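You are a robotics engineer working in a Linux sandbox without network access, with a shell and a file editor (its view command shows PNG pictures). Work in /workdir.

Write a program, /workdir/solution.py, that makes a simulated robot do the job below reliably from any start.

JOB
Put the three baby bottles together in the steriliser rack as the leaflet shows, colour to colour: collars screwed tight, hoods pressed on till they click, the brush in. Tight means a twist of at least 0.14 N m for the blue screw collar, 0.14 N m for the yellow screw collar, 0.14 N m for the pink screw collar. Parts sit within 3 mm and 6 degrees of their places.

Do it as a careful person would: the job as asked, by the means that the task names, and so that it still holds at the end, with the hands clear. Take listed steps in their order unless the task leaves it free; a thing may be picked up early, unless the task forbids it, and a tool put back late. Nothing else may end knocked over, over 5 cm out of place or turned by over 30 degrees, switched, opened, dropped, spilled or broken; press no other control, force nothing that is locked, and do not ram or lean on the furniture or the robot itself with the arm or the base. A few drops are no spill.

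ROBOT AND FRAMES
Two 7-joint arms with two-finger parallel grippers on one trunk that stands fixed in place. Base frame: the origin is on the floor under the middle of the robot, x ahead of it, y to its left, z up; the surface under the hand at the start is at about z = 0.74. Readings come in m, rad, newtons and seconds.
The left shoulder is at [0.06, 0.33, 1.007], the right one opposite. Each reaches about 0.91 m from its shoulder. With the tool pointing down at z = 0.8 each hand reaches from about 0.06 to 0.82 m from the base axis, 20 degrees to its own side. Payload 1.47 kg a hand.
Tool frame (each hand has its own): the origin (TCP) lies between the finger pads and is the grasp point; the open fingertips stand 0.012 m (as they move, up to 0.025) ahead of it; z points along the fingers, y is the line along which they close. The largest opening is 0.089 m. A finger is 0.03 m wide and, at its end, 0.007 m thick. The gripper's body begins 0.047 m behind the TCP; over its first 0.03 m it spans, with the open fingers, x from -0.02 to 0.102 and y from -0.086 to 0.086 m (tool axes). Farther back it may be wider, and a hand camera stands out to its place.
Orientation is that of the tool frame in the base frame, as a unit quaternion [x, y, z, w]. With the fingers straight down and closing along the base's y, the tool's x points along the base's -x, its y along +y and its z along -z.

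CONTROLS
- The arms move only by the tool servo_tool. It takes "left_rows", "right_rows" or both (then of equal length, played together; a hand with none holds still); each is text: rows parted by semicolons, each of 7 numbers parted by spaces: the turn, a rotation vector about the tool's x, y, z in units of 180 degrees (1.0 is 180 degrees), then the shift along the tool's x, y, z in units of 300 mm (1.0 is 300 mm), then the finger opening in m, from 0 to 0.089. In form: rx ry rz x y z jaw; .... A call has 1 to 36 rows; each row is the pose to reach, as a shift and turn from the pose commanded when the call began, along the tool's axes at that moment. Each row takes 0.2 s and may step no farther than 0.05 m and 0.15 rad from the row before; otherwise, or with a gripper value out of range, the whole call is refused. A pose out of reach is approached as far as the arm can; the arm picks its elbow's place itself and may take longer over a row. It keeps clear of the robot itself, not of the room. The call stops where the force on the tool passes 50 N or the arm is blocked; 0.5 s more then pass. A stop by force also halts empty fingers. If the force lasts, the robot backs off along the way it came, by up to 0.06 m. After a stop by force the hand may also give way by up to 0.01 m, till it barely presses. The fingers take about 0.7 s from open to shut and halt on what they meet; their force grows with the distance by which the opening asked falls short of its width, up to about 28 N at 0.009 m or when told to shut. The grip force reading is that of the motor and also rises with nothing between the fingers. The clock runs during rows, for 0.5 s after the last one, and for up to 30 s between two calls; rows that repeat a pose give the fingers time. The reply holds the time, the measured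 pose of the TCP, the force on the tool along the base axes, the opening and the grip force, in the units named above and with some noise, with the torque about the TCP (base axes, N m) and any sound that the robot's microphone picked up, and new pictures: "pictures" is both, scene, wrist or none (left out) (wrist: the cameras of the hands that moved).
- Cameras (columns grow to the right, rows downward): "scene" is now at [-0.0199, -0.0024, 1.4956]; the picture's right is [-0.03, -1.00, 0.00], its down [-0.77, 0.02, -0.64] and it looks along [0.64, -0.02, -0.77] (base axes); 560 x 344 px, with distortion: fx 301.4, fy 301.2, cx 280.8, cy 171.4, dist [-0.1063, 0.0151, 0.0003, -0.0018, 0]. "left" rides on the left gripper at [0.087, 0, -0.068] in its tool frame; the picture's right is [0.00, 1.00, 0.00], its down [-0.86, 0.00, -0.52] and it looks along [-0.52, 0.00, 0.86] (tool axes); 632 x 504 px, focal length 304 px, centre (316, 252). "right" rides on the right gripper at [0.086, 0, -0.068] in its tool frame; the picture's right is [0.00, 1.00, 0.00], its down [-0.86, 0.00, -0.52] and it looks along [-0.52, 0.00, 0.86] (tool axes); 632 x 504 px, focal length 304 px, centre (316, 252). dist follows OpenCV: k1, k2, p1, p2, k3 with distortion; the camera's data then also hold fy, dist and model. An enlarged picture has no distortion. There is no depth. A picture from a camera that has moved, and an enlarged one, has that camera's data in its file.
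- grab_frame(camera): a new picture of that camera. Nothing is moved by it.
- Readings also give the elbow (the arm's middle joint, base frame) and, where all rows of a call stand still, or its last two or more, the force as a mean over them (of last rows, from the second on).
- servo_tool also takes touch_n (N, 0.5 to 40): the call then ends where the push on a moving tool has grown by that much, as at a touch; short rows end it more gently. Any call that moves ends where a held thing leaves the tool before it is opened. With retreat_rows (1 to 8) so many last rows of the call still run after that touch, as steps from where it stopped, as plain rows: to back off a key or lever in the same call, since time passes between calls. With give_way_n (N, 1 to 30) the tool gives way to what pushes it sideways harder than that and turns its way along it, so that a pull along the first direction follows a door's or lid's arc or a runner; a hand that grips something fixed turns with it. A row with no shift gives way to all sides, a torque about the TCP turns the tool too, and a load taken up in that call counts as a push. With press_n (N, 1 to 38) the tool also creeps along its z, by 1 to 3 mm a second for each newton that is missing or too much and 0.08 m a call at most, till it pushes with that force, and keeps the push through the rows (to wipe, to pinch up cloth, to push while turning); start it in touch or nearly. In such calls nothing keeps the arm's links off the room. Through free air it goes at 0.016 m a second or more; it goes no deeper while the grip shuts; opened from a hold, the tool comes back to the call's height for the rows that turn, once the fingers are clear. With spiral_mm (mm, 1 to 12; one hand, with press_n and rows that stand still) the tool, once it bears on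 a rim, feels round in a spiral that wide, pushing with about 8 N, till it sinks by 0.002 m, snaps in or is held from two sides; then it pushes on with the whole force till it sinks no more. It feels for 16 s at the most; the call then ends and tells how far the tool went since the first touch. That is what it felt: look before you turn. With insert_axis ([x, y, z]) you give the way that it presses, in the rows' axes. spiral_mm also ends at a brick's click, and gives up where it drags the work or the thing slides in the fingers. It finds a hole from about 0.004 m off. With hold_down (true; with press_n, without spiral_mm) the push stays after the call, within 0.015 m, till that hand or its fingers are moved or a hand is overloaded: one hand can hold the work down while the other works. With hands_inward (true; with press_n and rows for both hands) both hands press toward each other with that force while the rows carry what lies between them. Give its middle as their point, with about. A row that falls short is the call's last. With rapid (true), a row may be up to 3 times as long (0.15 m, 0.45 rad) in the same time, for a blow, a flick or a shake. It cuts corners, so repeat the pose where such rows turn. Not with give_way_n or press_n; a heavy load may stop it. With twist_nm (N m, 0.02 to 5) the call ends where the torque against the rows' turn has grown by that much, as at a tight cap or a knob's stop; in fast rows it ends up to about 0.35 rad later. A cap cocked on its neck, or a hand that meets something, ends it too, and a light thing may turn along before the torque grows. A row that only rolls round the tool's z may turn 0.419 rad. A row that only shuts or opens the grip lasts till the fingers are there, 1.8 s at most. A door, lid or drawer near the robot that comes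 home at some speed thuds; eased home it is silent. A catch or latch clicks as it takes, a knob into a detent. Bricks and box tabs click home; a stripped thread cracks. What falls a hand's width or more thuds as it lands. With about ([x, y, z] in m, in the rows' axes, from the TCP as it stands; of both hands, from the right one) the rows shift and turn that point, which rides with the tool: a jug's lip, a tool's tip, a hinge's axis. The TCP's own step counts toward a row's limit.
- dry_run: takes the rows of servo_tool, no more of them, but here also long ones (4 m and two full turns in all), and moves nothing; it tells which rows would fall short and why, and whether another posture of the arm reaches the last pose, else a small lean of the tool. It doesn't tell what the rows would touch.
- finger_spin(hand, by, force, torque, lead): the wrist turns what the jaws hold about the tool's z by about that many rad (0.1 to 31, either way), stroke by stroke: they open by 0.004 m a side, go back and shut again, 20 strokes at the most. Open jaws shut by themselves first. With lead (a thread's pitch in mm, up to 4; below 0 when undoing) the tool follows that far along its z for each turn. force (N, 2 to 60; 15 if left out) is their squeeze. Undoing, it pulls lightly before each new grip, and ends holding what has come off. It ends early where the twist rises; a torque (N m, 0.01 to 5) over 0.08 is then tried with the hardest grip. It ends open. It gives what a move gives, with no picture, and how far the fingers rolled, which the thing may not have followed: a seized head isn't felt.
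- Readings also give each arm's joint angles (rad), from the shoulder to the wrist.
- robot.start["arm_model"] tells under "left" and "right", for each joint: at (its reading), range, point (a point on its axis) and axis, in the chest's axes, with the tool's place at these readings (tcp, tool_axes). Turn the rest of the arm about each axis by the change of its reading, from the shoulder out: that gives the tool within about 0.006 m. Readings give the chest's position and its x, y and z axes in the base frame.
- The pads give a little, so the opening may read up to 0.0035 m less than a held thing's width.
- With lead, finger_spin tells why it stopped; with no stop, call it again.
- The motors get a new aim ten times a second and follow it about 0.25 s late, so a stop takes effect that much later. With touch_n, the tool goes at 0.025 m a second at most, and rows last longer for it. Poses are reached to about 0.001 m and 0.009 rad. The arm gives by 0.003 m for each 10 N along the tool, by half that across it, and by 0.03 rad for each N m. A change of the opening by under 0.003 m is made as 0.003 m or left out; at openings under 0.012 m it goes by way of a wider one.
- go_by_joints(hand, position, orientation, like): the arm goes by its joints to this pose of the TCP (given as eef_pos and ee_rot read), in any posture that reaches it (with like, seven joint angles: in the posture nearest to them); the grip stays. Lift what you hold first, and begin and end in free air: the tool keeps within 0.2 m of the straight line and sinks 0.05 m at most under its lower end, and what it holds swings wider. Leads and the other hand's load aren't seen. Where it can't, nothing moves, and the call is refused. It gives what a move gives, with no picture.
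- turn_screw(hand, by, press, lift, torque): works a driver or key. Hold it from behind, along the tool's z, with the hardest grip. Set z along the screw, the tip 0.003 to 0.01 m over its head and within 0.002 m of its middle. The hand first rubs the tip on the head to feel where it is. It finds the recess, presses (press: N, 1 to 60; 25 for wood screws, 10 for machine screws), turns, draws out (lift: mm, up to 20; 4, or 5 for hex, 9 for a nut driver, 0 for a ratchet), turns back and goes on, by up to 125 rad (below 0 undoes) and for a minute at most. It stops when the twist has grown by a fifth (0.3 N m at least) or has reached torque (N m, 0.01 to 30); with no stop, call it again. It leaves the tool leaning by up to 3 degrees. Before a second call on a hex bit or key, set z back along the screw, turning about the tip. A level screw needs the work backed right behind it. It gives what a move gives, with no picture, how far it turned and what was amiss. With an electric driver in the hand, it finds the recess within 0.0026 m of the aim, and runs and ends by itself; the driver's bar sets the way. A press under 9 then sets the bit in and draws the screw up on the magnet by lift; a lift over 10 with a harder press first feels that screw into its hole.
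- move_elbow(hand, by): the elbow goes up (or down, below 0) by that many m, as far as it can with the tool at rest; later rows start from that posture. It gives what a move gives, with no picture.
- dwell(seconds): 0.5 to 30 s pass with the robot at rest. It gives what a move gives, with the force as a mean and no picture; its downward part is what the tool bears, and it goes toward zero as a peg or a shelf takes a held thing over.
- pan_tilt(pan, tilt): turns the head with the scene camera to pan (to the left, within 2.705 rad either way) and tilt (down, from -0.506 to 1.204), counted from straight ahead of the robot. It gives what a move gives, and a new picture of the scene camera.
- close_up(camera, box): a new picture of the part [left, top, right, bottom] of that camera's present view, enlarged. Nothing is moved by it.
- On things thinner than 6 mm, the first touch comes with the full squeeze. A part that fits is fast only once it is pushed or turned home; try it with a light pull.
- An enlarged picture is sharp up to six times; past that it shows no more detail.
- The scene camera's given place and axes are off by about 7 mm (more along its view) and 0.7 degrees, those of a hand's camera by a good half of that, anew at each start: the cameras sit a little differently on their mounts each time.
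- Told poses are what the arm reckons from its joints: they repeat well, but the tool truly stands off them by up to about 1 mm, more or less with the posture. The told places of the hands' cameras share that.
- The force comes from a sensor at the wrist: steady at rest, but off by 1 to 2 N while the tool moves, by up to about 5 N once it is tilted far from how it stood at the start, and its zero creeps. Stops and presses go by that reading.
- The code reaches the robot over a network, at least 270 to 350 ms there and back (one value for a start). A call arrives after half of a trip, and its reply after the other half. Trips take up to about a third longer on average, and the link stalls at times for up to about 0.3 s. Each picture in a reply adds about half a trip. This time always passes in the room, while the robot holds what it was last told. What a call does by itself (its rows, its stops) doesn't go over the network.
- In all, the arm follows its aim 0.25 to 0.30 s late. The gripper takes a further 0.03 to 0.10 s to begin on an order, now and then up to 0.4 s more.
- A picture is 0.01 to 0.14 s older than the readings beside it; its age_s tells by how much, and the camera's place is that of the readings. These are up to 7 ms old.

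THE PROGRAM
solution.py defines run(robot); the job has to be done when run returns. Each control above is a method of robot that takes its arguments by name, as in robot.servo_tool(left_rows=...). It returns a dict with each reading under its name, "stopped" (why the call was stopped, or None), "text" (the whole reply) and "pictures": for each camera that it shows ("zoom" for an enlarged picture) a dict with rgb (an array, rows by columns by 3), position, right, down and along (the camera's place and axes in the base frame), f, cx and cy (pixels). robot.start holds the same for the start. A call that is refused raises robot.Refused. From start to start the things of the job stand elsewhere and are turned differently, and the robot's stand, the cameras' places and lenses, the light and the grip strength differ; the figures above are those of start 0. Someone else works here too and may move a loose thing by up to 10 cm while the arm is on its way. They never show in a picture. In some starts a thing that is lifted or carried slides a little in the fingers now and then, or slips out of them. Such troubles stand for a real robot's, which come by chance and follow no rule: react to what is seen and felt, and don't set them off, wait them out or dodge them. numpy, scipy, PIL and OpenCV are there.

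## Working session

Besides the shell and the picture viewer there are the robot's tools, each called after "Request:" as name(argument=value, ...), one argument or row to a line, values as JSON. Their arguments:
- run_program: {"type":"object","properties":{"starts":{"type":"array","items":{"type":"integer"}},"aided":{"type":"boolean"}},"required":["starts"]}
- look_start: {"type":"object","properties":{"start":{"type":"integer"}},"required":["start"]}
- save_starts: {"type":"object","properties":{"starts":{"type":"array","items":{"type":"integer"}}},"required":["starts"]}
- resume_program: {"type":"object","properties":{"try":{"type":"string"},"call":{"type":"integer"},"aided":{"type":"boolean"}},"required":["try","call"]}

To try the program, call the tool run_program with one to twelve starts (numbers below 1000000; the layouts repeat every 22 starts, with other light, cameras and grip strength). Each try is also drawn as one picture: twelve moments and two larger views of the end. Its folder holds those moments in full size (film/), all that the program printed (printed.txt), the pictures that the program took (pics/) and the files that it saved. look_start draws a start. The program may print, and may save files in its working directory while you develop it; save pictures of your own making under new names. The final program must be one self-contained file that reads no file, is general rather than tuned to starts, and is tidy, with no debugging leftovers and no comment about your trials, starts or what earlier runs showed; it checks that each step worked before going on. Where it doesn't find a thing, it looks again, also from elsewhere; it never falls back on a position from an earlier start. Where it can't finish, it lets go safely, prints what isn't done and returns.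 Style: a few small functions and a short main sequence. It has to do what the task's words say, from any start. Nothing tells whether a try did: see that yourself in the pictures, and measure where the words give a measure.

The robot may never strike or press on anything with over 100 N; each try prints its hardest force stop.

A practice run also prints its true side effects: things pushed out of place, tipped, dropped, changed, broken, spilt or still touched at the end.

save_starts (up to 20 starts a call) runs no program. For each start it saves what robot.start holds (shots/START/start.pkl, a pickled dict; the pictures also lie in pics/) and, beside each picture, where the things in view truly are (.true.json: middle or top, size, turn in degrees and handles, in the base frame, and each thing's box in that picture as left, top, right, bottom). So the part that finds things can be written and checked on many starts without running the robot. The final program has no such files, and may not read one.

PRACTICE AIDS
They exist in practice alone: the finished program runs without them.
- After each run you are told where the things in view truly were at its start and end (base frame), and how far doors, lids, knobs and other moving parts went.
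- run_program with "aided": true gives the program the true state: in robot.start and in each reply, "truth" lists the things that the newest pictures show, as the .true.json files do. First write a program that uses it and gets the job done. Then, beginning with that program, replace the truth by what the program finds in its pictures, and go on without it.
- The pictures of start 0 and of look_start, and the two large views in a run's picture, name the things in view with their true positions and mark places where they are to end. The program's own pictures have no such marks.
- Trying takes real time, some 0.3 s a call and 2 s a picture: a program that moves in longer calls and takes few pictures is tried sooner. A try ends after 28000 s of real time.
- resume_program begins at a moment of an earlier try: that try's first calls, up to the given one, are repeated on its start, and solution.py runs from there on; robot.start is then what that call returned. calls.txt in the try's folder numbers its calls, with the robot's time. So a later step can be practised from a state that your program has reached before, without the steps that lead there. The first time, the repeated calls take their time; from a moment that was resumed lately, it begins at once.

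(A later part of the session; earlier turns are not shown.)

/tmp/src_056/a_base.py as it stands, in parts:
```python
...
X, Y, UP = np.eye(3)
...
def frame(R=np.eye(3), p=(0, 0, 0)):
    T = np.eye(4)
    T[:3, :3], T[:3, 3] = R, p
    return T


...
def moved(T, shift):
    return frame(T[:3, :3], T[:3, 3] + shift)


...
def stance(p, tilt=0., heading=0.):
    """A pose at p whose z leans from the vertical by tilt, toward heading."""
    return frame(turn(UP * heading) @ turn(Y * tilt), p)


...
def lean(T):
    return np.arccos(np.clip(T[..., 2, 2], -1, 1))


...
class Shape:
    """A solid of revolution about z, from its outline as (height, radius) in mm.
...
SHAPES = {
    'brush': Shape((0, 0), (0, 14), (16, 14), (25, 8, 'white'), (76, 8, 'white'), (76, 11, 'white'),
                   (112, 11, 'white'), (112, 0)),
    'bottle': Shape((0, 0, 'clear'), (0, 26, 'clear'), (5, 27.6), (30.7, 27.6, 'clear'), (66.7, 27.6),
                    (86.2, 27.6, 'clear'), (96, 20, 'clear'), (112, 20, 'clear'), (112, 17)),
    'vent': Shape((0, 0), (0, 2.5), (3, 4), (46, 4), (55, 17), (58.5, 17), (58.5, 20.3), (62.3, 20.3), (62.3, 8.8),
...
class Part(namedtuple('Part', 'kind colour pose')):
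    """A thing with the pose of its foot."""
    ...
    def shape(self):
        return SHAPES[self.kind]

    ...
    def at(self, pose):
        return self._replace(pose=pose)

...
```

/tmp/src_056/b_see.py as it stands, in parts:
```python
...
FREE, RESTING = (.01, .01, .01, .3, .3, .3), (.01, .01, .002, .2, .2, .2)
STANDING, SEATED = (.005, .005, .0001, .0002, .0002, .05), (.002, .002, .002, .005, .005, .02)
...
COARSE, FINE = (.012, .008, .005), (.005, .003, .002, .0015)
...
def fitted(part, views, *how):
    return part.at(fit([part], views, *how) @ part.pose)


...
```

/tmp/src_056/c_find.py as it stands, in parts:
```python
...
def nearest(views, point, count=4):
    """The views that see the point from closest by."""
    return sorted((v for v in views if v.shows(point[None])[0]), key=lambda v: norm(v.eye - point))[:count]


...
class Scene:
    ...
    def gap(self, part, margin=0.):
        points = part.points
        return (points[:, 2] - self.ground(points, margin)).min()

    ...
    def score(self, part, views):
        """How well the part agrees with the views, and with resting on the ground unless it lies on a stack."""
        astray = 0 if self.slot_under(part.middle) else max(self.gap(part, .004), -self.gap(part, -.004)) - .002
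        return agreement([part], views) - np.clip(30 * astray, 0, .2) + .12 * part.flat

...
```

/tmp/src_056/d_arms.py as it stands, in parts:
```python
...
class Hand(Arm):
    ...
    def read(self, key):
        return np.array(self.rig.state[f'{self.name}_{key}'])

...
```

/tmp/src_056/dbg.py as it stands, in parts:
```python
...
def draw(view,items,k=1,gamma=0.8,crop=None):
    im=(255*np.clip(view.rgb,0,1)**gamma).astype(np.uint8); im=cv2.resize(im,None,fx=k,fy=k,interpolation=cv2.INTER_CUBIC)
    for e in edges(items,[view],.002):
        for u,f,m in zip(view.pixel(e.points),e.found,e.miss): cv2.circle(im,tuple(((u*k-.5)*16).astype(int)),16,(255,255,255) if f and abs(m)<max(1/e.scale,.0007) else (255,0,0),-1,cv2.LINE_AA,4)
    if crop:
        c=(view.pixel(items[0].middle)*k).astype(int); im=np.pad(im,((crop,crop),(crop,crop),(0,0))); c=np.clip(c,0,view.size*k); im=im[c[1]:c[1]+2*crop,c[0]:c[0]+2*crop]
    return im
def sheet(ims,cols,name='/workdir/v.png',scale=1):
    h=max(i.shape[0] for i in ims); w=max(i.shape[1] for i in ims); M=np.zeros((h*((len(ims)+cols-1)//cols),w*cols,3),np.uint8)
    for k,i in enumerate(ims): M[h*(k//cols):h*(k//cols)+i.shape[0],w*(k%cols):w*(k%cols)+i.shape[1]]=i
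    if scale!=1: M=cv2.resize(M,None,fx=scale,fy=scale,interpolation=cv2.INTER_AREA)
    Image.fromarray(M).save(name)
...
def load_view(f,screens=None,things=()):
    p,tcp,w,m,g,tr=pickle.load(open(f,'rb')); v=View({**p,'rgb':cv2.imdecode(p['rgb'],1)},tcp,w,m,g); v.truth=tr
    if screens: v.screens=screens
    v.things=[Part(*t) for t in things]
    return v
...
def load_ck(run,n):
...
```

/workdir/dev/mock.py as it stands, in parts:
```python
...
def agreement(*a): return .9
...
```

```bash
cd /workdir; cat > /tmp/b.py <<'E'
import re,glob
for f in sorted(glob.glob('runs/0[4-6][0-9]_start*/trace.txt')):
    if int(f[5:8])<45: continue
    n=0; first=True; out=[]
    L=open(f).read().split('\n')
    for i,l in enumerate(L):
        m=re.match(r'#(\d+)',l)
        if m: n=int(m[1]); first=True
        m=re.search(r'held (.*) n=1 was=(\S+) score=(\S+) d=\[(.*)\] rot=(\S+) err=\[(.*)\] tilt (\S+)/(\S+)',l)
        if m and first:
            first=False
            try: dt=abs(float(m[7])-float(m[8]))
            except: continue
            e=max(abs(float(x)) for x in m[6].split())
            if dt>7 or float(m[5])>7: out.append(f'#{n} {m[1]} was {m[2]} sc {m[3]} rot {m[5]} tilt {m[7]}/{m[8]} e{e}')
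    if out: print(f[5:-10],' | '.join(out)[:400])
E
python3 /tmp/b.py
```

```text
045_start27 #120 teat was 0.13 sc 0.44 rot 0.1 tilt 0.3/9 e3.9
046_start33 #227 blue collar was 0.19 sc 0.49 rot 0.2 tilt 0.5/9 e1.6
046_start36 #186 vent was 0.31 sc 0.56 rot 7.5 tilt 4.0/0 e3.1
046_start43 #138 teat was 0.32 sc 0.34 rot 0.1 tilt 0.2/9 e0.4 | #139 teat was 0.30 sc 0.31 rot 0.1 tilt 0.2/9 e0.3
047_start58 #171 teat was 0.58 sc 0.64 rot 7.8 tilt 24.5/27 e1.4
051_start57 #187 teat was 0.64 sc 0.73 rot 0.1 tilt 0.3/13 e5.6 | #188 teat was 0.71 sc 0.71 rot 0.1 tilt 0.3/13 e4.9 | #192 teat was 0.71 sc 0.73 rot 0.1 tilt 0.5/13 e5.4 | #193 teat was 0.72 sc 0.75 rot 0.1 tilt 0.4/13 e5.6 | #197 teat was 0.74 sc 0.74 rot 0.1 tilt 0.4/12 e5.4 | #198 teat was 0.73 sc 0.73 rot 0.0 tilt 0.4/12 e6.1 | #202 teat was 0.70 sc 0.74 rot 0.1 tilt 0.4/12 e5.1 | #203 teat was 0.65 sc 
055_start69 #98 vent was 0.57 sc 0.60 rot 8.1 tilt 79.7/86 e4.5
055_start81 #454 yellow hood was 0.45 sc 0.61 rot 0.8 tilt 1.2/9 e0.7
056_start107 #125 vent was 0.61 sc 0.84 rot 7.2 tilt 60.3/66 e3.7
056_start89 #216 teat was 0.13 sc 0.56 rot 7.8 tilt 29.1/25 e2.3
056_start90 #388 pink hood was 0.66 sc 0.66 rot 0.1 tilt 0.3/16 e0.8 | #389 pink hood was 0.66 sc 0.67 rot 0.0 tilt 0.4/16 e0.6 | #393 pink hood was 0.57 sc 0.65 rot 0.1 tilt 0.2/16 e0.8 | #394 pink hood was 0.65 sc 0.65 rot 0.1 tilt 0.1/16 e0.8 | #398 pink hood was 0.65 sc 0.65 rot 0.1 tilt 0.3/16 e0.8 | #399 pink hood was 0.65 sc 0.65 rot 0.1 tilt 0.3/16 e0.5 | #403 pink hood was 0.65 sc 0.66 rot 0.1 tilt 0
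058_start108 #182 teat was 0.36 sc 0.50 rot 9.5 tilt 13.9/0 e15.3
058_start115 #103 vent was 0.81 sc 0.81 rot 0.0 tilt 0.3/13 e4.5 | #108 vent was 0.76 sc 0.76 rot 0.0 tilt 0.2/15 e4.2 | #113 vent was 0.77 sc 0.79 rot 0.0 tilt 0.3/16 e4.6 | #118 vent was 0.82 sc 0.81 rot 0.0 tilt 0.2/17 e5.7 | #122 vent was 0.74 sc 0.76 rot 0.1 tilt 6.3/14 e6.4 | #123 vent was 0.79 sc 0.78 rot 0.0 tilt 0.5/20 e7.3
060_start122 #424 yellow hood was 0.41 sc 0.67 rot 9.3 tilt 17.9/25 e2.1 | #427 yellow hood was 0.68 sc 0.70 rot 0.1 tilt 0.2/8 e0.6 | #428 yellow hood was 0.66 sc 0.67 rot 0.2 tilt 0.2/8 e1.3
060_start124 #119 vent was 0.11 sc 0.28 rot 27.0 tilt 103.2/74 e19.6
060_start125 #157 teat was 0.15 sc 0.50 rot 11.1 tilt 26.7/26 e3.6 | #160 teat was 0.41 sc 0.45 rot 0.2 tilt 0.2/10 e3.0 | #161 teat was 0.36 sc 0.39 rot 0.1 tilt 0.3/10 e3.3
060_start129 #468 blue hood was 0.29 sc 0.45 rot 0.1 tilt 0.1/89 e3.5 | #471 blue hood was 0.42 sc 0.43 rot 0.2 tilt 0.3/89 e4.1 | #472 blue hood was 0.45 sc 0.50 rot 0.2 tilt 0.2/90 e2.4 | #476 blue hood was 0.44 sc 0.45 rot 0.3 tilt 0.5/89 e3.8 | #477 blue hood was 0.46 sc 0.46 rot 0.1 tilt 0.1/90 e3.8 | #481 blue hood was 0.44 sc 0.44 rot 0.1 tilt 0.4/90 e3.2 | #482 blue hood was 0.49 sc 0.51 rot 0.0 tilt 0
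```

```bash
cd /workdir; ./t3 060_start129 440 545 170 | cut -c1-170 | grep -E "^#|blue hood|way|TROUBLE|==|survey" | grep -v go_by | head -130; grep -A6 "survey #" runs/060_start129/trace.txt | grep -E "survey|blue hood" | grep -v fit
```

```text
#440 {pic,l7} p=[0.5469,-0.042,1.0352] F=[0.3,0.0,-0.4] w=0.0596 
 == hood blue #440
#443 {pic,l3} p=[0.3387,0.2328,0.854] F=[1.7,1.4,0.1] w=0.0596 
 fit341 blue hood n=1 was=0.35 score=0.61 d=[-1.5 1. 0. ] rot=0.0 err=[-0.3 0.3 0.5] tilt 180.0/180
#444 {pic,l3,T6} p=[0.3522,0.2602,0.7967] F=[1.7,1.4,0.2] w=0.0596 
 fit342 blue hood n=2 was=0.62 score=0.63 d=[-0. -0. 0.2] rot=0.0 err=[-0.4 0.2 0.7] tilt 180.0/180
#445 {l2,T6} p=[0.372,0.294,0.7743] F=[1.4,1.3,0.1] w=0.0596 
#446 {l1} p=[0.3719,0.2939,0.7745] F=[1.4,1.2,0.1] w=0.046 
#447 {pic,l4} p=[0.3719,0.2938,0.8239] F=[1.9,1.5,0.1] w=0.046 
 fit343 held blue hood n=1 was=0.49 score=0.59 d=[-0.3 0.1 2. ] rot=0.6 err=[-0.7 -0.7 1.9] tilt 179.4/180
 way left cost=0.7 w=0.049 slant=120 tilt=30 p=[0.3891 0.292 0.7759]
#448 {l2} p=[0.3715,0.2943,0.8747] F=[1.8,1.3,-0.2] w=0.046 
#449 {l14} p=[0.3804,0.2925,0.8738] F=[0.7,-1.0,0.0] w=0.046 
#450 {l8} p=[0.3889,0.2919,0.8745] F=[-0.8,1.1,-0.1] w=0.046 
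#451 {l2} p=[0.3894,0.2918,0.8256] F=[-0.8,0.6,-0.8] w=0.046 
#452 {l2,T6} p=[0.3886,0.292,0.7773] F=[-1.2,1.5,0.3] w=0.046 stopped in row 2: TOUCH
#453 {l1} p=[0.3886,0.2919,0.7772] F=[-1.0,1.3,-0.1] w=0.0588 
#454 {pic,l7} p=[0.4299,0.2928,0.8858] F=[-0.9,1.2,-0.5] w=0.0588 
 TROUBLE the blue hood had to be moved first
 survey #461 rack [0.5439 0.0546 0.76 ] 1 loose; 18 done
 == hood blue #461
 way right cost=1.1 w=0.049 slant=15 tilt=15 p=[0.3752 0.2897 0.7753]
#464 {pic,r2} p=[0.3647,0.2716,0.893] F=[0.3,0.6,0.1] w=0.0588 
 fit353 blue hood n=1 was=0.43 score=0.44 d=[-0.8 -0.5 0. ] rot=0.0 err=[ 0.6 -1.1 -3.4] tilt 0.0/90
#465 {pic,r3,T6} p=[0.3684,0.279,0.8193] F=[0.4,0.4,0.1] w=0.0588 
 fit354 blue hood n=2 was=0.40 score=0.45 d=[-1.1 -0.5 0. ] rot=0.0 err=[-0.5 -1.6 -3.4] tilt 0.0/90
#466 {r2,T6} p=[0.3734,0.2889,0.7758] F=[0.6,0.7,0.0] w=0.0588 
#467 {r1} p=[0.3736,0.289,0.7763] F=[0.0,0.2,2.4] w=0.05 
#468 {pic,r4} p=[0.3736,0.2884,0.8254] F=[0.4,0.7,-0.4] w=0.05 
 fit355 held blue hood n=1 was=0.29 score=0.45 d=[-0.5 1. -0.1] rot=0.1 err=[-0.1 -3.2 -3.5] tilt 0.1/89
 way right cost=0.1 w=0.049 slant=15 tilt=15 p=[0.5407 0.1456 0.9199]
#469 {r1} p=[0.373,0.2884,0.8509] F=[0.5,0.3,0.1] w=0.05 
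#471 {pic,r2} p=[0.5327,0.1376,1.0381] F=[0.5,0.6,-0.3] w=0.05 
 fit359 held blue hood n=1 was=0.42 score=0.43 d=[-0.6 -0. -0.3] rot=0.2 err=[-1.6 -3.5 -4.1] tilt 0.3/89
#472 {pic,r3,T6} p=[0.5399,0.1458,0.9647] F=[0.6,0.6,0.1] w=0.05 
 fit364 held blue hood n=1 was=0.45 score=0.50 d=[0.9 0.9 1.1] rot=0.2 err=[-0.3 -2.3 -2.4] tilt 0.2/90
#473 {r1,T6} p=[0.539,0.1449,0.9638] F=[0.5,0.4,-0.1] w=0.05 
#474 {r12,T6} p=[0.5387,0.1453,0.9529] F=[0.5,0.4,0.1] w=0.05 stopped in row 1: TOUCH
#475 {r2} p=[0.5389,0.1447,0.9635] F=[0.6,0.8,-0.1] w=0.05 
#476 {pic,r3} p=[0.5322,0.1367,1.0381] F=[0.7,0.6,-0.3] w=0.05 
 fit369 held blue hood n=1 was=0.44 score=0.45 d=[-0.8 -0.6 -0.8] rot=0.3 err=[-0.9 -3.1 -3.8] tilt 0.5/89
#477 {pic,r3,T6} p=[0.539,0.1452,0.9642] F=[0.4,0.7,-0.1] w=0.05 
 fit374 held blue hood n=1 was=0.46 score=0.46 d=[-0. 0. -0.1] rot=0.1 err=[-1. -2.6 -3.8] tilt 0.1/90
#478 {r1,T6} p=[0.5391,0.1451,0.9644] F=[0.5,0.6,-0.2] w=0.05 
#479 {r12,T6} p=[0.5404,0.1457,0.9528] F=[0.4,0.5,0.3] w=0.05 stopped in row 1: TOUCH
#480 {r2} p=[0.5395,0.1445,0.9655] F=[0.3,0.6,-0.2] w=0.05 
#481 {pic,r3} p=[0.5331,0.1371,1.0376] F=[0.4,0.7,0.0] w=0.05 
 fit379 held blue hood n=1 was=0.44 score=0.44 d=[0.1 0.1 0.2] rot=0.1 err=[-0.9 -2.5 -3.2] tilt 0.4/90
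#482 {pic,r3,T6} p=[0.5402,0.1457,0.9639] F=[0.5,0.7,-0.1] w=0.05 
 fit384 held blue hood n=1 was=0.49 score=0.51 d=[0.7 0.7 0.9] rot=0.0 err=[-0.2 -2.3 -2.2] tilt 0.3/90
#483 {r1,T6} p=[0.539,0.1445,0.9636] F=[0.4,0.7,-0.3] w=0.05 
#484 {r12,T6} p=[0.539,0.145,0.9529] F=[0.3,0.4,-0.1] w=0.05 stopped in row 1: TOUCH
#485 {r2} p=[0.5385,0.1451,0.9639] F=[0.5,0.6,-0.5] w=0.05 
#486 {pic,r3} p=[0.5311,0.1373,1.0384] F=[0.5,0.6,0.0] w=0.05 
 fit389 held blue hood n=1 was=0.44 score=0.43 d=[-0.4 -0.4 -0.3] rot=0.1 err=[-0.6 -3.2 -3.1] tilt 0.4/90
#487 {pic,r3,T6} p=[0.5392,0.1446,0.9636] F=[0.4,0.8,-0.4] w=0.05 
 fit394 held blue hood n=1 was=0.49 score=0.50 d=[-0.1 -0.1 -0.1] rot=0.0 err=[-0.1 -2.6 -2.6] tilt 0.2/90
#488 {r1,T6} p=[0.5393,0.1447,0.9638] F=[0.5,0.7,-0.1] w=0.05 
#489 {r12,T6} p=[0.5397,0.1465,0.9525] F=[0.6,0.5,0.4] w=0.05 stopped in row 1: TOUCH
#490 {r2} p=[0.5392,0.1453,0.9648] F=[0.4,0.5,-0.1] w=0.05 
#491 {pic,r3} p=[0.5329,0.1371,1.0375] F=[0.3,0.6,-0.2] w=0.05 
 fit399 held blue hood n=1 was=0.43 score=0.44 d=[0.2 0.2 0.4] rot=0.0 err=[-0.4 -1.8 -2.3] tilt 0.6/89
#492 {pic,r3,T6} p=[0.5388,0.1445,0.9625] F=[0.5,0.6,-0.3] w=0.05 
 fit404 held blue hood n=1 was=0.49 score=0.50 d=[ 0. -0. -0.1] rot=0.0 err=[-0.4 -2.4 -2.4] tilt 0.3/90
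#493 {r1,T6} p=[0.5388,0.1445,0.9627] F=[0.4,0.5,0.0] w=0.0496 
#494 {r12,T6} p=[0.5393,0.1441,0.9528] F=[0.4,0.6,0.8] w=0.05 stopped in row 1: TOUCH
#495 {r2} p=[0.5385,0.1439,0.9627] F=[0.5,0.4,-0.4] w=0.0496 
 TROUBLE the blue hood does not go in
 way right cost=0.3 w=0.049 slant=15 tilt=15 p=[0.3781 0.2878 0.7755]
#496 {r1} p=[0.5325,0.1377,0.9994] F=[0.5,0.6,-0.3] w=0.0496 
#498 {r4} p=[0.3778,0.2884,0.8255] F=[0.6,0.4,0.0] w=0.0492 
#499 {r2,T6} p=[0.3787,0.288,0.7762] F=[0.4,0.4,0.6] w=0.0492 stopped in row 2: TOUCH
#500 {r1} p=[0.3787,0.288,0.7762] F=[0.2,0.3,0.2] w=0.0588 
#501 {pic,r7} p=[0.3748,0.2672,0.8934] F=[0.8,0.4,0.0] w=0.0588 
 survey #508 rack [0.5447 0.0541 0.76 ] 1 loose; 18 done
 == hood blue #508
 way left cost=1.1 w=0.049 slant=15 tilt=15 p=[0.383 0.295 0.776]
#511 {pic,l2} p=[0.4037,0.2926,0.8932] F=[-0.6,0.5,-0.2] w=0.0588 
 fit415 blue hood n=1 was=0.40 score=0.55 d=[-2.2 0.5 -0. ] rot=0.0 err=[ 0.5 0.1 -2.7] tilt 0.1/90
#512 {pic,l3,T6} p=[0.3917,0.2937,0.8192] F=[-0.8,0.5,0.1] w=0.0588 
 fit416 blue hood n=2 was=0.42 score=0.45 d=[-1. 1. 0.] rot=0.0 err=[-0.5 1.1 -2.7] tilt 0.1/90
#513 {l2,T6} p=[0.3791,0.2966,0.7755] F=[-0.9,0.1,-0.1] w=0.0588 
#514 {l1} p=[0.3793,0.2966,0.7761] F=[-1.6,0.7,3.0] w=0.0512 
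#515 {pic,l4} p=[0.3788,0.2966,0.8255] F=[-0.8,0.5,0.0] w=0.0196 stopped in row 4: the held thing left the tool; the commanded pose is now the measured one
 TROUBLE stopped in row 4: the held thing left the tool; the commanded pose is now the measured one
#516 {l1} p=[0.3789,0.2966,0.8256] F=[-0.8,0.4,0.0] w=0.0592 
#517 {pic,l7} p=[0.3987,0.2941,0.9428] F=[-0.6,0.5,-0.3] w=0.0592 
 survey #524 rack [0.5439 0.0539 0.76 ] 1 loose; 18 done
 == hood blue #524
 way left cost=5.2 w=0.049 slant=60 tilt=51 p=[0.3434 0.3188 0.7734]
#527 {pic,l2} p=[0.2941,0.2815,0.8637] F=[1.5,0.5,0.5] w=0.0588 
 fit423 blue hood n=1 was=0.46 score=0.72 d=[ 0.5 0.8 -0.3] rot=4.6 err=[ 0.4 1.2 -2.3] tilt 108.7/117
#528 {pic,l3,T6} p=[0.3185,0.2986,0.8031] F=[1.3,0.2,0.4] w=0.0588 
 fit424 blue hood n=2 was=0.55 score=0.65 d=[-0.5 -0.9 4.3] rot=1.5 err=[-0. 0.3 1.9] tilt 109.5/117
#529 {l2,T6} p=[0.344,0.3189,0.7769] F=[1.4,0.2,0.5] w=0.0588 
#530 {l1} p=[0.344,0.319,0.7767] F=[1.7,0.3,0.7] w=0.0456 
#531 {pic,l4} p=[0.3445,0.3191,0.8266] F=[1.7,0.4,0.3] w=0.0456 
 fit425 held blue hood n=1 was=0.44 score=0.69 d=[-0.4 0.1 0.3] rot=6.6 err=[0.2 0.7 1. ] tilt 116.0/117
 way left cost=1.7 w=0.049 slant=67 tilt=67 p=[0.5481 0.163 0.909 ]
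#532 {l2} p=[0.3442,0.3187,0.8764] F=[1.7,0.2,0.5] w=0.0456 
#533 {l16} p=[0.4526,0.261,0.9382] F=[0.4,-1.6,0.4] w=0.0452 
#534 {l7} p=[0.561,0.2023,1.0018] F=[-0.9,-0.4,0.6] w=0.0452 
#535 {pic,l2} p=[0.561,0.2024,1.001] F=[-0.9,-0.5,0.4] w=0.0452 
 fit429 held blue hood n=1 was=0.17 score=0.65 d=[0.2 1.2 1.1] rot=0.4 err=[ 0.4 -0.5 1.1] tilt 0.4/1
#536 {pic,l3,T6} p=[0.5474,0.1636,0.9522] F=[-0.7,-0.6,0.3] w=0.0452 
 fit434 held blue hood n=1 was=0.57 score=0.57 d=[-0.1 -0.1 0.1] rot=0.2 err=[ 0.7 -1.4 1.2] tilt 0.1/1
#537 {l1,T6} p=[0.5475,0.1647,0.9525] F=[-0.8,-0.3,0.6] w=0.0452 
#538 {l12,T6} p=[0.5465,0.1642,0.9096] F=[-1.1,-0.7,2.2] w=0.0492 stopped in row 12: TOUCH
#539 {l1} p=[0.5465,0.1642,0.9096] F=[-0.7,-0.7,0.9] w=0.0592 
#540 {pic,l7} p=[0.5553,0.237,0.9815] F=[-0.2,-0.9,0.5] w=0.0592 
 fit439 blue hood n=1 was=0.45 score=0.77 d=[ 0.8 -0.2 0.9] rot=0.1 err=[1.2 1. 0.9] tilt 0.1/0
 fit440 blue hood n=1 was=0.45 score=0.78 d=[0.8 0.1 0.8] rot=0.5 err=[1.2 1.3 0.8] tilt 0.5/0
 == pressing yellow #540
 way left cost=0.1 w=0.000 slant=0 tilt=0 p=[0.545 0.0562 0.9508]
#542 {pic,l2} p=[0.5452,0.0562,1.0712] F=[0.1,0.1,0.4] w=0.0 
#543 {pic,l3,T6} p=[0.5442,0.0552,0.9968] F=[-0.2,0.0,0.5] w=0.0 
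#544 {l2,T6} p=[0.5442,0.0548,0.9521] F=[0.1,-0.1,1.2] w=0.0 
#545 {l15,press_n: 24} p=[0.5465,0.0533,0.9506] F=[-4.5,1.9,24.0] w=0.0 heard: snap
    survey #6 rack [0.5438 0.0521 0.76  ] 16 loose; 0 done
    survey #204 rack [0.5435 0.0542 0.76  ] 6 loose; 10 done
      blue hood [0.3791 0.3023 0.7615] tilt 180
    survey #461 rack [0.5439 0.0546 0.76  ] 1 loose; 18 done
      blue hood [0.3774 0.2934 0.7616] tilt 0
    survey #508 rack [0.5447 0.0541 0.76  ] 1 loose; 18 done
      blue hood [0.3787 0.2956 0.7623] tilt 0
    survey #524 rack [0.5439 0.0539 0.76  ] 1 loose; 18 done
      blue hood [0.352  0.3254 0.762 ] tilt 111
    survey #565 rack [0.5449 0.054  0.76  ] 0 loose; 22 done
```

```bash
cd /workdir; src/py <<'E'
import glob
R='/workdir/runs/060_start129/'
for ck,lo,hi in ((461,456,461),(508,503,508),(524,519,524)):
    sc,rig=load_ck('060_start129',ck)
    V=[load_view(f) for n in range(lo,hi+1) for f in sorted(glob.glob(R+f'v/{n:04d}_*.pkl'))]
    p=sc.loose[0]; near=nearest(V,p.middle)
    print(ck,len(V),'kept',np.degrees(lean(p.pose)),sc.score(p,near),[t for t in V[-1].truth if t['name']=='blue bottle hood'])
    res=[]
    for tilt in (0,180,90,115):
        for head in ([0] if tilt%180==0 else range(0,360,30)):
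            q=p.at(stance(p.middle,*np.radians([tilt,head]))@frame(p=-UP*.0215)); q=q.at(moved(q.pose,-UP*sc.gap(q,-.004)))
            q=fitted(q,near,STANDING if tilt%180==0 else RESTING,COARSE); q=fitted(q,near,STANDING if tilt%180==0 else FREE,COARSE[-1:]+FINE)
            res.append((sc.score(q,near),tilt,head,q))
    res.sort(key=lambda r:-r[0])
    for s,t,h,q in res[:6]: print(f'  {s:.2f} agr {agreement([q],near):.2f} from {t},{h} -> tilt {np.degrees(lean(q.pose)):.0f} head {np.degrees(np.arctan2(*q.pose[1::-1,2])):.0f} gap {sc.gap(q)*1000:.1f}',q.middle)
    if ck==461:
        ly=[r[3] for r in res if r[1]%180][0]
        sheet([draw(v,[x],k=4,crop=160) for x in (p,ly) for v in near],4)
E
```

```text
461 12 kept 0.0004090315398175196 0.7109901936033786 [{'name': 'blue bottle hood', 'centre': [0.376, 0.294, 0.765], 'size': [0.049, 0.049, 0.043], 'yaw': -90.0, 'tilt': 90, 'foot_top_z': [0.73, 0.799]}]
  0.71 agr 0.59 from 0,0 -> tilt 0 head -95 gap 0.2 [0.3774 0.2934 0.7617]
  0.65 agr 0.53 from 180,0 -> tilt 180 head 133 gap -0.0 [0.3834 0.2921 0.7615]
  0.62 agr 0.64 from 90,210 -> tilt 92 head -172 gap -2.5 [0.3781 0.2926 0.7626]
  0.62 agr 0.66 from 90,180 -> tilt 86 head -180 gap -3.4 [0.3774 0.2933 0.7626]
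  0.61 agr 0.63 from 90,150 -> tilt 88 head 169 gap -2.6 [0.3781 0.2936 0.7627]
  0.60 agr 0.60 from 115,210 -> tilt 112 head -174 gap -1.4 [0.3789 0.2932 0.763 ]
508 12 kept 0.11177605974589723 0.7039921378815999 [{'name': 'blue bottle hood', 'centre': [0.376, 0.296, 0.765], 'size': [0.049, 0.049, 0.043], 'yaw': -73.0, 'tilt': 90, 'foot_top_z': [0.73, 0.799]}]
  0.72 agr 0.72 from 90,180 -> tilt 90 head -163 gap -2.1 [0.378  0.2951 0.7629]
  0.71 agr 0.72 from 90,210 -> tilt 90 head -162 gap -2.2 [0.378  0.2951 0.7629]
  0.69 agr 0.57 from 0,0 -> tilt 0 head -112 gap 0.2 [0.3786 0.2958 0.7617]
  0.60 agr 0.48 from 180,0 -> tilt 180 head -157 gap 0.0 [0.3811 0.2947 0.7615]
  0.60 agr 0.60 from 115,210 -> tilt 118 head -165 gap 1.1 [0.3811 0.2949 0.7657]
  0.59 agr 0.59 from 115,150 -> tilt 145 head 165 gap 0.6 [0.3803 0.2947 0.766 ]
524 12 kept 111.13550868817663 0.6574658742376676 [{'name': 'blue bottle hood', 'centre': [0.352, 0.325, 0.764], 'size': [0.049, 0.049, 0.043], 'yaw': 85.0, 'tilt': 117, 'foot_top_z': [0.726, 0.802]}]
  0.69 agr 0.70 from 115,240 -> tilt 116 head -133 gap -2.4 [0.3523 0.325  0.7621]
  0.69 agr 0.70 from 115,210 -> tilt 116 head -135 gap -2.5 [0.3521 0.3251 0.7619]
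  0.65 agr 0.67 from 90,210 -> tilt 111 head -144 gap -2.8 [0.3519 0.3254 0.7619]
  0.61 agr 0.49 from 0,0 -> tilt 0 head -68 gap 0.1 [0.3524 0.3297 0.7616]
  0.53 agr 0.59 from 90,270 -> tilt 79 head -101 gap -4.2 [0.3538 0.3244 0.7642]
  0.53 agr 0.56 from 90,120 -> tilt 104 head 127 gap -3.0 [0.3521 0.3313 0.7622]
```

View /workdir/v.png

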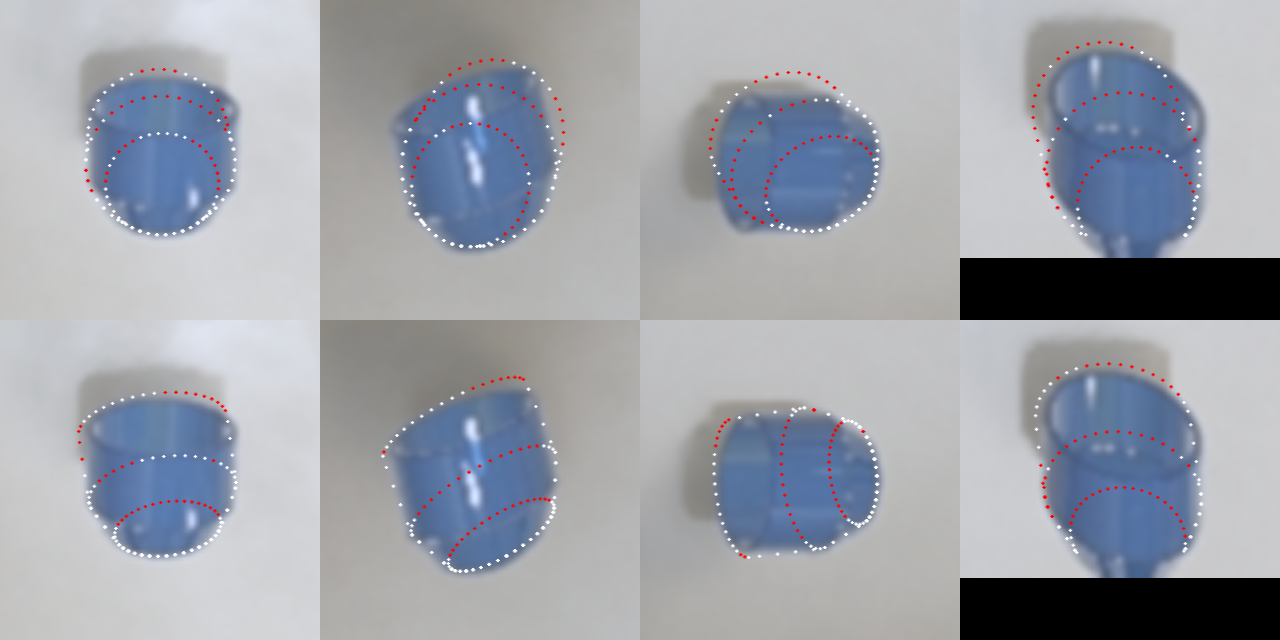

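```bash
cd /workdir; nproc; cat > dev/hoods.py <<'E'
import glob,re,os
from multiprocessing import Pool
def cases():
    C=[]
    for f in sorted(glob.glob('/workdir/runs/0[4-6][0-9]_start*/trace.txt')):
        run=f.split('/')[3]
        if int(run[:3])<45: continue
        S=[int(x) for x in re.findall(r'survey #(\d+)',open(f).read())]
        for n in S:
            if not os.path.exists(f'/workdir/runs/{run}/ck_{n:04d}.pkl'): continue
            F=[g for k in range(n-5,n+1) for g in sorted(glob.glob(f'/workdir/runs/{run}/v/{k:04d}_*.pkl'))]
            T={}
            for g in F:
                for t in pickle.load(open(g,'rb'))[5] or []:
                    if t['name'].endswith(KINDNAME) and t['centre'][2]<.8: T[t['name']]=t
            for t in T.values():
                if t.get('tilt',0)>45 or (n==6 and run[:3] in('060','058')): C.append((run,n,F,t))
    return C
def one(c):
    run,n,F,t=c; sc,rig=load_ck(run,n); V=[load_view(f) for f in F]; colour=t['name'].split()[0]
    mid=np.array(t['centre']); near=nearest(V,mid); res=[]
    for tilt in (0,180,25,90,115):
        for head in ([0] if tilt%180==0 else range(0,360,30)):
            q=Part(KINDNAME,colour,stance(mid,*np.radians([tilt,head]))@frame(p=-UP*SHAPES[KINDNAME].height/2)); q=q.at(moved(q.pose,-UP*sc.gap(q,-.004)))
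            q=fitted(q,near,STANDING if tilt%180==0 else RESTING,COARSE); q=fitted(q,near,STANDING if tilt%180==0 else FREE,COARSE[-1:]+FINE)
            a=agreement([q],near); L=q.shape.layers; q.shape.layers=[L[0],Shape((0,0),(.001,0))]; b=agreement([q],near); q.shape.layers=L
            res.append((np.degrees(lean(q.pose)),q.flat,a,b,sc.score(q,near)-a-.12*q.flat))
    return run,n,colour,t.get('tilt',0),np.array(res,float)
C=cases(); print(len(C))
with Pool(8) as P: R=P.map(one,C)
pickle.dump(R,open(f'/workdir/dev/{KINDNAME}s.pkl','wb'))
E
time (echo "KINDNAME='hood'"; cat dev/hoods.py) | src/py
```

```text
2
77
real	3m56.291s
user	7m21.843s
sys	0m6.537s
```

```bash
cd /workdir; cat > /tmp/c.py <<'E'
import pickle,numpy as np,sys
R=pickle.load(open(f'/workdir/dev/{sys.argv[1]}s.pkl','rb'))
for run,n,c,t,r in sorted(R,key=lambda r:r[3]):
    ok=np.abs(r[:,0]-t)<14
    if t<3 or t>177: ok=(r[:,1]>0)&ok
    bad=np.abs(r[:,0]-t)>35
    f=lambda m,k:(r[m,k]+r[m,4]).max() if m.any() else -1
    b=np.where(bad,r[:,2]+r[:,4]+.12*r[:,1],-9).argmax()
    print(f'{run} {n:3d} {c[0]} true {t:3.0f} | all {f(ok,2):.2f} vs flat {f(bad&(r[:,1]>0),2):.2f} lying {f(bad&(r[:,1]==0),2):.2f} | outer {f(ok,3):.2f} vs {f(bad&(r[:,1]>0),3):.2f} {f(bad&(r[:,1]==0),3):.2f} | rival {r[b,0]:.0f}')
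E
python3 /tmp/c.py hood
```

```text
058_start108   6 b true   0 | all 0.87 vs flat 0.41 lying 0.56 | outer 0.88 vs 0.34 0.54 | rival 127
058_start108   6 y true   0 | all 0.91 vs flat 0.38 lying 0.58 | outer 0.90 vs 0.41 0.58 | rival 113
058_start108   6 p true   0 | all 0.87 vs flat 0.41 lying 0.53 | outer 0.84 vs 0.44 0.56 | rival 180
058_start109   6 b true   0 | all 0.92 vs flat 0.33 lying 0.55 | outer 0.94 vs 0.30 0.59 | rival 109
058_start109   6 y true   0 | all 0.90 vs flat 0.33 lying 0.56 | outer 0.90 vs 0.40 0.60 | rival 119
058_start109   6 p true   0 | all 0.87 vs flat 0.37 lying 0.55 | outer 0.96 vs 0.44 0.63 | rival 92
058_start110   6 b true   0 | all 0.92 vs flat 0.46 lying 0.55 | outer 0.91 vs 0.42 0.60 | rival 180
058_start110   6 y true   0 | all 0.92 vs flat 0.43 lying 0.56 | outer 0.89 vs 0.43 0.56 | rival 139
058_start110   6 p true   0 | all 0.92 vs flat 0.44 lying 0.54 | outer 0.86 vs 0.50 0.59 | rival 180
058_start111   6 b true   0 | all 0.86 vs flat 0.41 lying 0.59 | outer 0.85 vs 0.44 0.58 | rival 113
058_start111   6 y true   0 | all 0.89 vs flat 0.41 lying 0.60 | outer 0.89 vs 0.47 0.63 | rival 114
058_start111   6 p true   0 | all 0.84 vs flat 0.41 lying 0.57 | outer 0.91 vs 0.46 0.65 | rival 104
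058_start112   6 b true   0 | all 0.85 vs flat 0.40 lying 0.48 | outer 0.86 vs 0.43 0.52 | rival 180
058_start113   6 b true   0 | all 0.86 vs flat 0.39 lying 0.53 | outer 0.83 vs 0.37 0.54 | rival 123
058_start113   6 y true   0 | all 0.85 vs flat 0.36 lying 0.50 | outer 0.88 vs 0.41 0.54 | rival 96
058_start113   6 p true   0 | all 0.88 vs flat 0.29 lying 0.55 | outer 0.92 vs 0.32 0.60 | rival 114
058_start114   6 b true   0 | all 0.90 vs flat 0.45 lying 0.53 | outer 0.91 vs 0.47 0.59 | rival 180
058_start114   6 y true   0 | all 0.94 vs flat 0.43 lying 0.52 | outer 0.90 vs 0.44 0.55 | rival 180
058_start114   6 p true   0 | all 0.88 vs flat 0.36 lying 0.57 | outer 0.90 vs 0.36 0.57 | rival 127
058_start116   6 b true   0 | all 0.90 vs flat 0.46 lying 0.52 | outer 0.88 vs 0.42 0.58 | rival 180
058_start116   6 y true   0 | all 0.89 vs flat 0.41 lying 0.50 | outer 0.89 vs 0.44 0.54 | rival 180
058_start116   6 p true   0 | all 0.83 vs flat 0.23 lying 0.52 | outer 0.89 vs 0.24 0.59 | rival 111
058_start117   6 b true   0 | all 0.94 vs flat 0.28 lying 0.57 | outer 0.95 vs 0.29 0.64 | rival 111
058_start117   6 y true   0 | all 0.86 vs flat 0.44 lying 0.57 | outer 0.83 vs 0.45 0.57 | rival 112
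058_start119   6 b true   0 | all 0.83 vs flat 0.29 lying 0.49 | outer 0.80 vs 0.31 0.49 | rival 110
058_start119   6 y true   0 | all 0.93 vs flat 0.46 lying 0.53 | outer 0.91 vs 0.46 0.59 | rival 180
058_start119   6 p true   0 | all 0.73 vs flat 0.31 lying 0.57 | outer 0.72 vs 0.38 0.67 | rival 86
060_start120   6 b true   0 | all 0.92 vs flat 0.33 lying 0.55 | outer 0.93 vs 0.37 0.64 | rival 108
060_start120   6 y true   0 | all 0.89 vs flat 0.41 lying 0.58 | outer 0.89 vs 0.38 0.55 | rival 126
060_start120   6 p true   0 | all 0.90 vs flat 0.40 lying 0.55 | outer 0.84 vs 0.33 0.54 | rival 125
060_start121   6 b true   0 | all 0.86 vs flat 0.42 lying 0.51 | outer 0.85 vs 0.35 0.51 | rival 180
060_start121   6 y true   0 | all 0.92 vs flat 0.41 lying 0.56 | outer 0.91 vs 0.43 0.58 | rival 118
060_start121   6 p true   0 | all 0.82 vs flat 0.29 lying 0.47 | outer 0.85 vs 0.34 0.57 | rival 110
060_start123   6 y true   0 | all 0.95 vs flat 0.45 lying 0.58 | outer 0.94 vs 0.45 0.57 | rival 120
060_start123   6 p true   0 | all 0.84 vs flat 0.40 lying 0.49 | outer 0.86 vs 0.41 0.53 | rival 180
060_start124   6 b true   0 | all 0.83 vs flat 0.33 lying 0.51 | outer 0.83 vs 0.34 0.60 | rival 113
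060_start124   6 y true   0 | all 0.91 vs flat 0.49 lying 0.54 | outer 0.93 vs 0.48 0.58 | rival 180
060_start124   6 p true   0 | all 0.81 vs flat 0.40 lying 0.57 | outer 0.89 vs 0.46 0.65 | rival 110
060_start125   6 p true   0 | all 0.81 vs flat 0.34 lying 0.55 | outer 0.78 vs 0.36 0.62 | rival 95
060_start126   6 b true   0 | all 0.87 vs flat 0.31 lying 0.57 | outer 0.87 vs 0.35 0.65 | rival 116
060_start126   6 p true   0 | all 0.83 vs flat 0.37 lying 0.54 | outer 0.84 vs 0.41 0.58 | rival 126
060_start127   6 b true   0 | all 0.92 vs flat 0.36 lying 0.56 | outer 0.93 vs 0.40 0.59 | rival 126
060_start127   6 y true   0 | all 0.80 vs flat 0.47 lying 0.48 | outer 0.82 vs 0.42 0.49 | rival 180
060_start127   6 p true   0 | all 0.82 vs flat 0.40 lying 0.51 | outer 0.87 vs 0.45 0.61 | rival 180
060_start128   6 b true   0 | all 0.92 vs flat 0.31 lying 0.59 | outer 0.92 vs 0.39 0.67 | rival 103
060_start128   6 y true   0 | all 0.92 vs flat 0.47 lying 0.55 | outer 0.88 vs 0.48 0.59 | rival 180
060_start128   6 p true   0 | all 0.92 vs flat 0.43 lying 0.53 | outer 0.90 vs 0.47 0.57 | rival 180
060_start129   6 y true   0 | all 0.94 vs flat 0.41 lying 0.55 | outer 0.93 vs 0.40 0.56 | rival 131
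060_start129   6 p true   0 | all 0.85 vs flat 0.43 lying 0.55 | outer 0.91 vs 0.50 0.64 | rival 115
060_start132   6 b true   0 | all 0.90 vs flat 0.40 lying 0.56 | outer 0.89 vs 0.39 0.54 | rival 120
060_start132   6 y true   0 | all 0.94 vs flat 0.44 lying 0.56 | outer 0.91 vs 0.44 0.57 | rival 124
060_start132   6 p true   0 | all 0.89 vs flat 0.44 lying 0.56 | outer 0.83 vs 0.49 0.60 | rival 180
060_start133   6 b true   0 | all 0.91 vs flat 0.39 lying 0.59 | outer 0.90 vs 0.41 0.58 | rival 115
060_start133   6 y true   0 | all 0.81 vs flat 0.40 lying 0.56 | outer 0.82 vs 0.43 0.59 | rival 114
060_start133   6 p true   0 | all 0.80 vs flat 0.41 lying 0.53 | outer 0.87 vs 0.46 0.63 | rival 180
058_start117   6 p true  22 | all 0.94 vs flat 0.32 lying 0.64 | outer 0.97 vs 0.42 0.71 | rival 106
060_start123   6 b true  22 | all 0.91 vs flat 0.26 lying 0.60 | outer 0.92 vs 0.35 0.65 | rival 107
058_start112   6 y true  23 | all 0.94 vs flat 0.30 lying 0.64 | outer 0.95 vs 0.40 0.71 | rival 108
060_start125   6 y true  23 | all 0.92 vs flat 0.31 lying 0.67 | outer 0.91 vs 0.42 0.70 | rival 104
060_start125   6 b true  27 | all 0.89 vs flat 0.34 lying 0.64 | outer 0.91 vs 0.43 0.69 | rival 121
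060_start126   6 y true  27 | all 0.82 vs flat 0.22 lying 0.52 | outer 0.85 vs 0.28 0.58 | rival 115
058_start112   6 p true  28 | all 0.67 vs flat 0.32 lying 0.55 | outer 0.81 vs 0.37 0.65 | rival 107
056_start100 377 y true  90 | all 0.76 vs flat 0.53 lying 0.54 | outer 0.94 vs 0.60 0.69 | rival 180
056_start85 411 b true  90 | all 0.73 vs flat 0.60 lying 0.66 | outer 0.92 vs 0.64 0.78 | rival 0
060_start129 461 b true  90 | all 0.63 vs flat 0.59 lying 0.60 | outer 0.82 vs 0.62 0.71 | rival 0
060_start129 508 b true  90 | all 0.71 vs flat 0.57 lying 0.65 | outer 0.91 vs 0.62 0.75 | rival 0
060_start129 524 b true 117 | all 0.69 vs flat 0.49 lying 0.57 | outer 0.90 vs 0.56 0.68 | rival 0
055_start85   6 b true 180 | all 0.72 vs flat 0.44 lying 0.60 | outer 0.83 vs 0.49 0.69 | rival 80
055_start85  65 b true 180 | all 0.70 vs flat 0.41 lying 0.58 | outer 0.82 vs 0.45 0.68 | rival 83
055_start85  79 b true 180 | all 0.74 vs flat 0.45 lying 0.58 | outer 0.82 vs 0.46 0.66 | rival 85
055_start85  93 b true 180 | all 0.73 vs flat 0.46 lying 0.59 | outer 0.85 vs 0.56 0.69 | rival 82
055_start85 107 b true 180 | all 0.71 vs flat 0.44 lying 0.59 | outer 0.83 vs 0.49 0.68 | rival 86
056_start107   6 b true 180 | all 0.68 vs flat 0.42 lying 0.61 | outer 0.80 vs 0.44 0.68 | rival 82
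056_start107 186 b true 180 | all 0.66 vs flat 0.39 lying 0.57 | outer 0.78 vs 0.45 0.64 | rival 145
056_start85   6 b true 180 | all 0.72 vs flat 0.43 lying 0.60 | outer 0.83 vs 0.49 0.69 | rival 80
060_start129   6 b true 180 | all 0.71 vs flat 0.44 lying 0.63 | outer 0.85 vs 0.50 0.70 | rival 80
060_start129 204 b true 180 | all 0.69 vs flat 0.49 lying 0.58 | outer 0.79 vs 0.59 0.65 | rival 0
```

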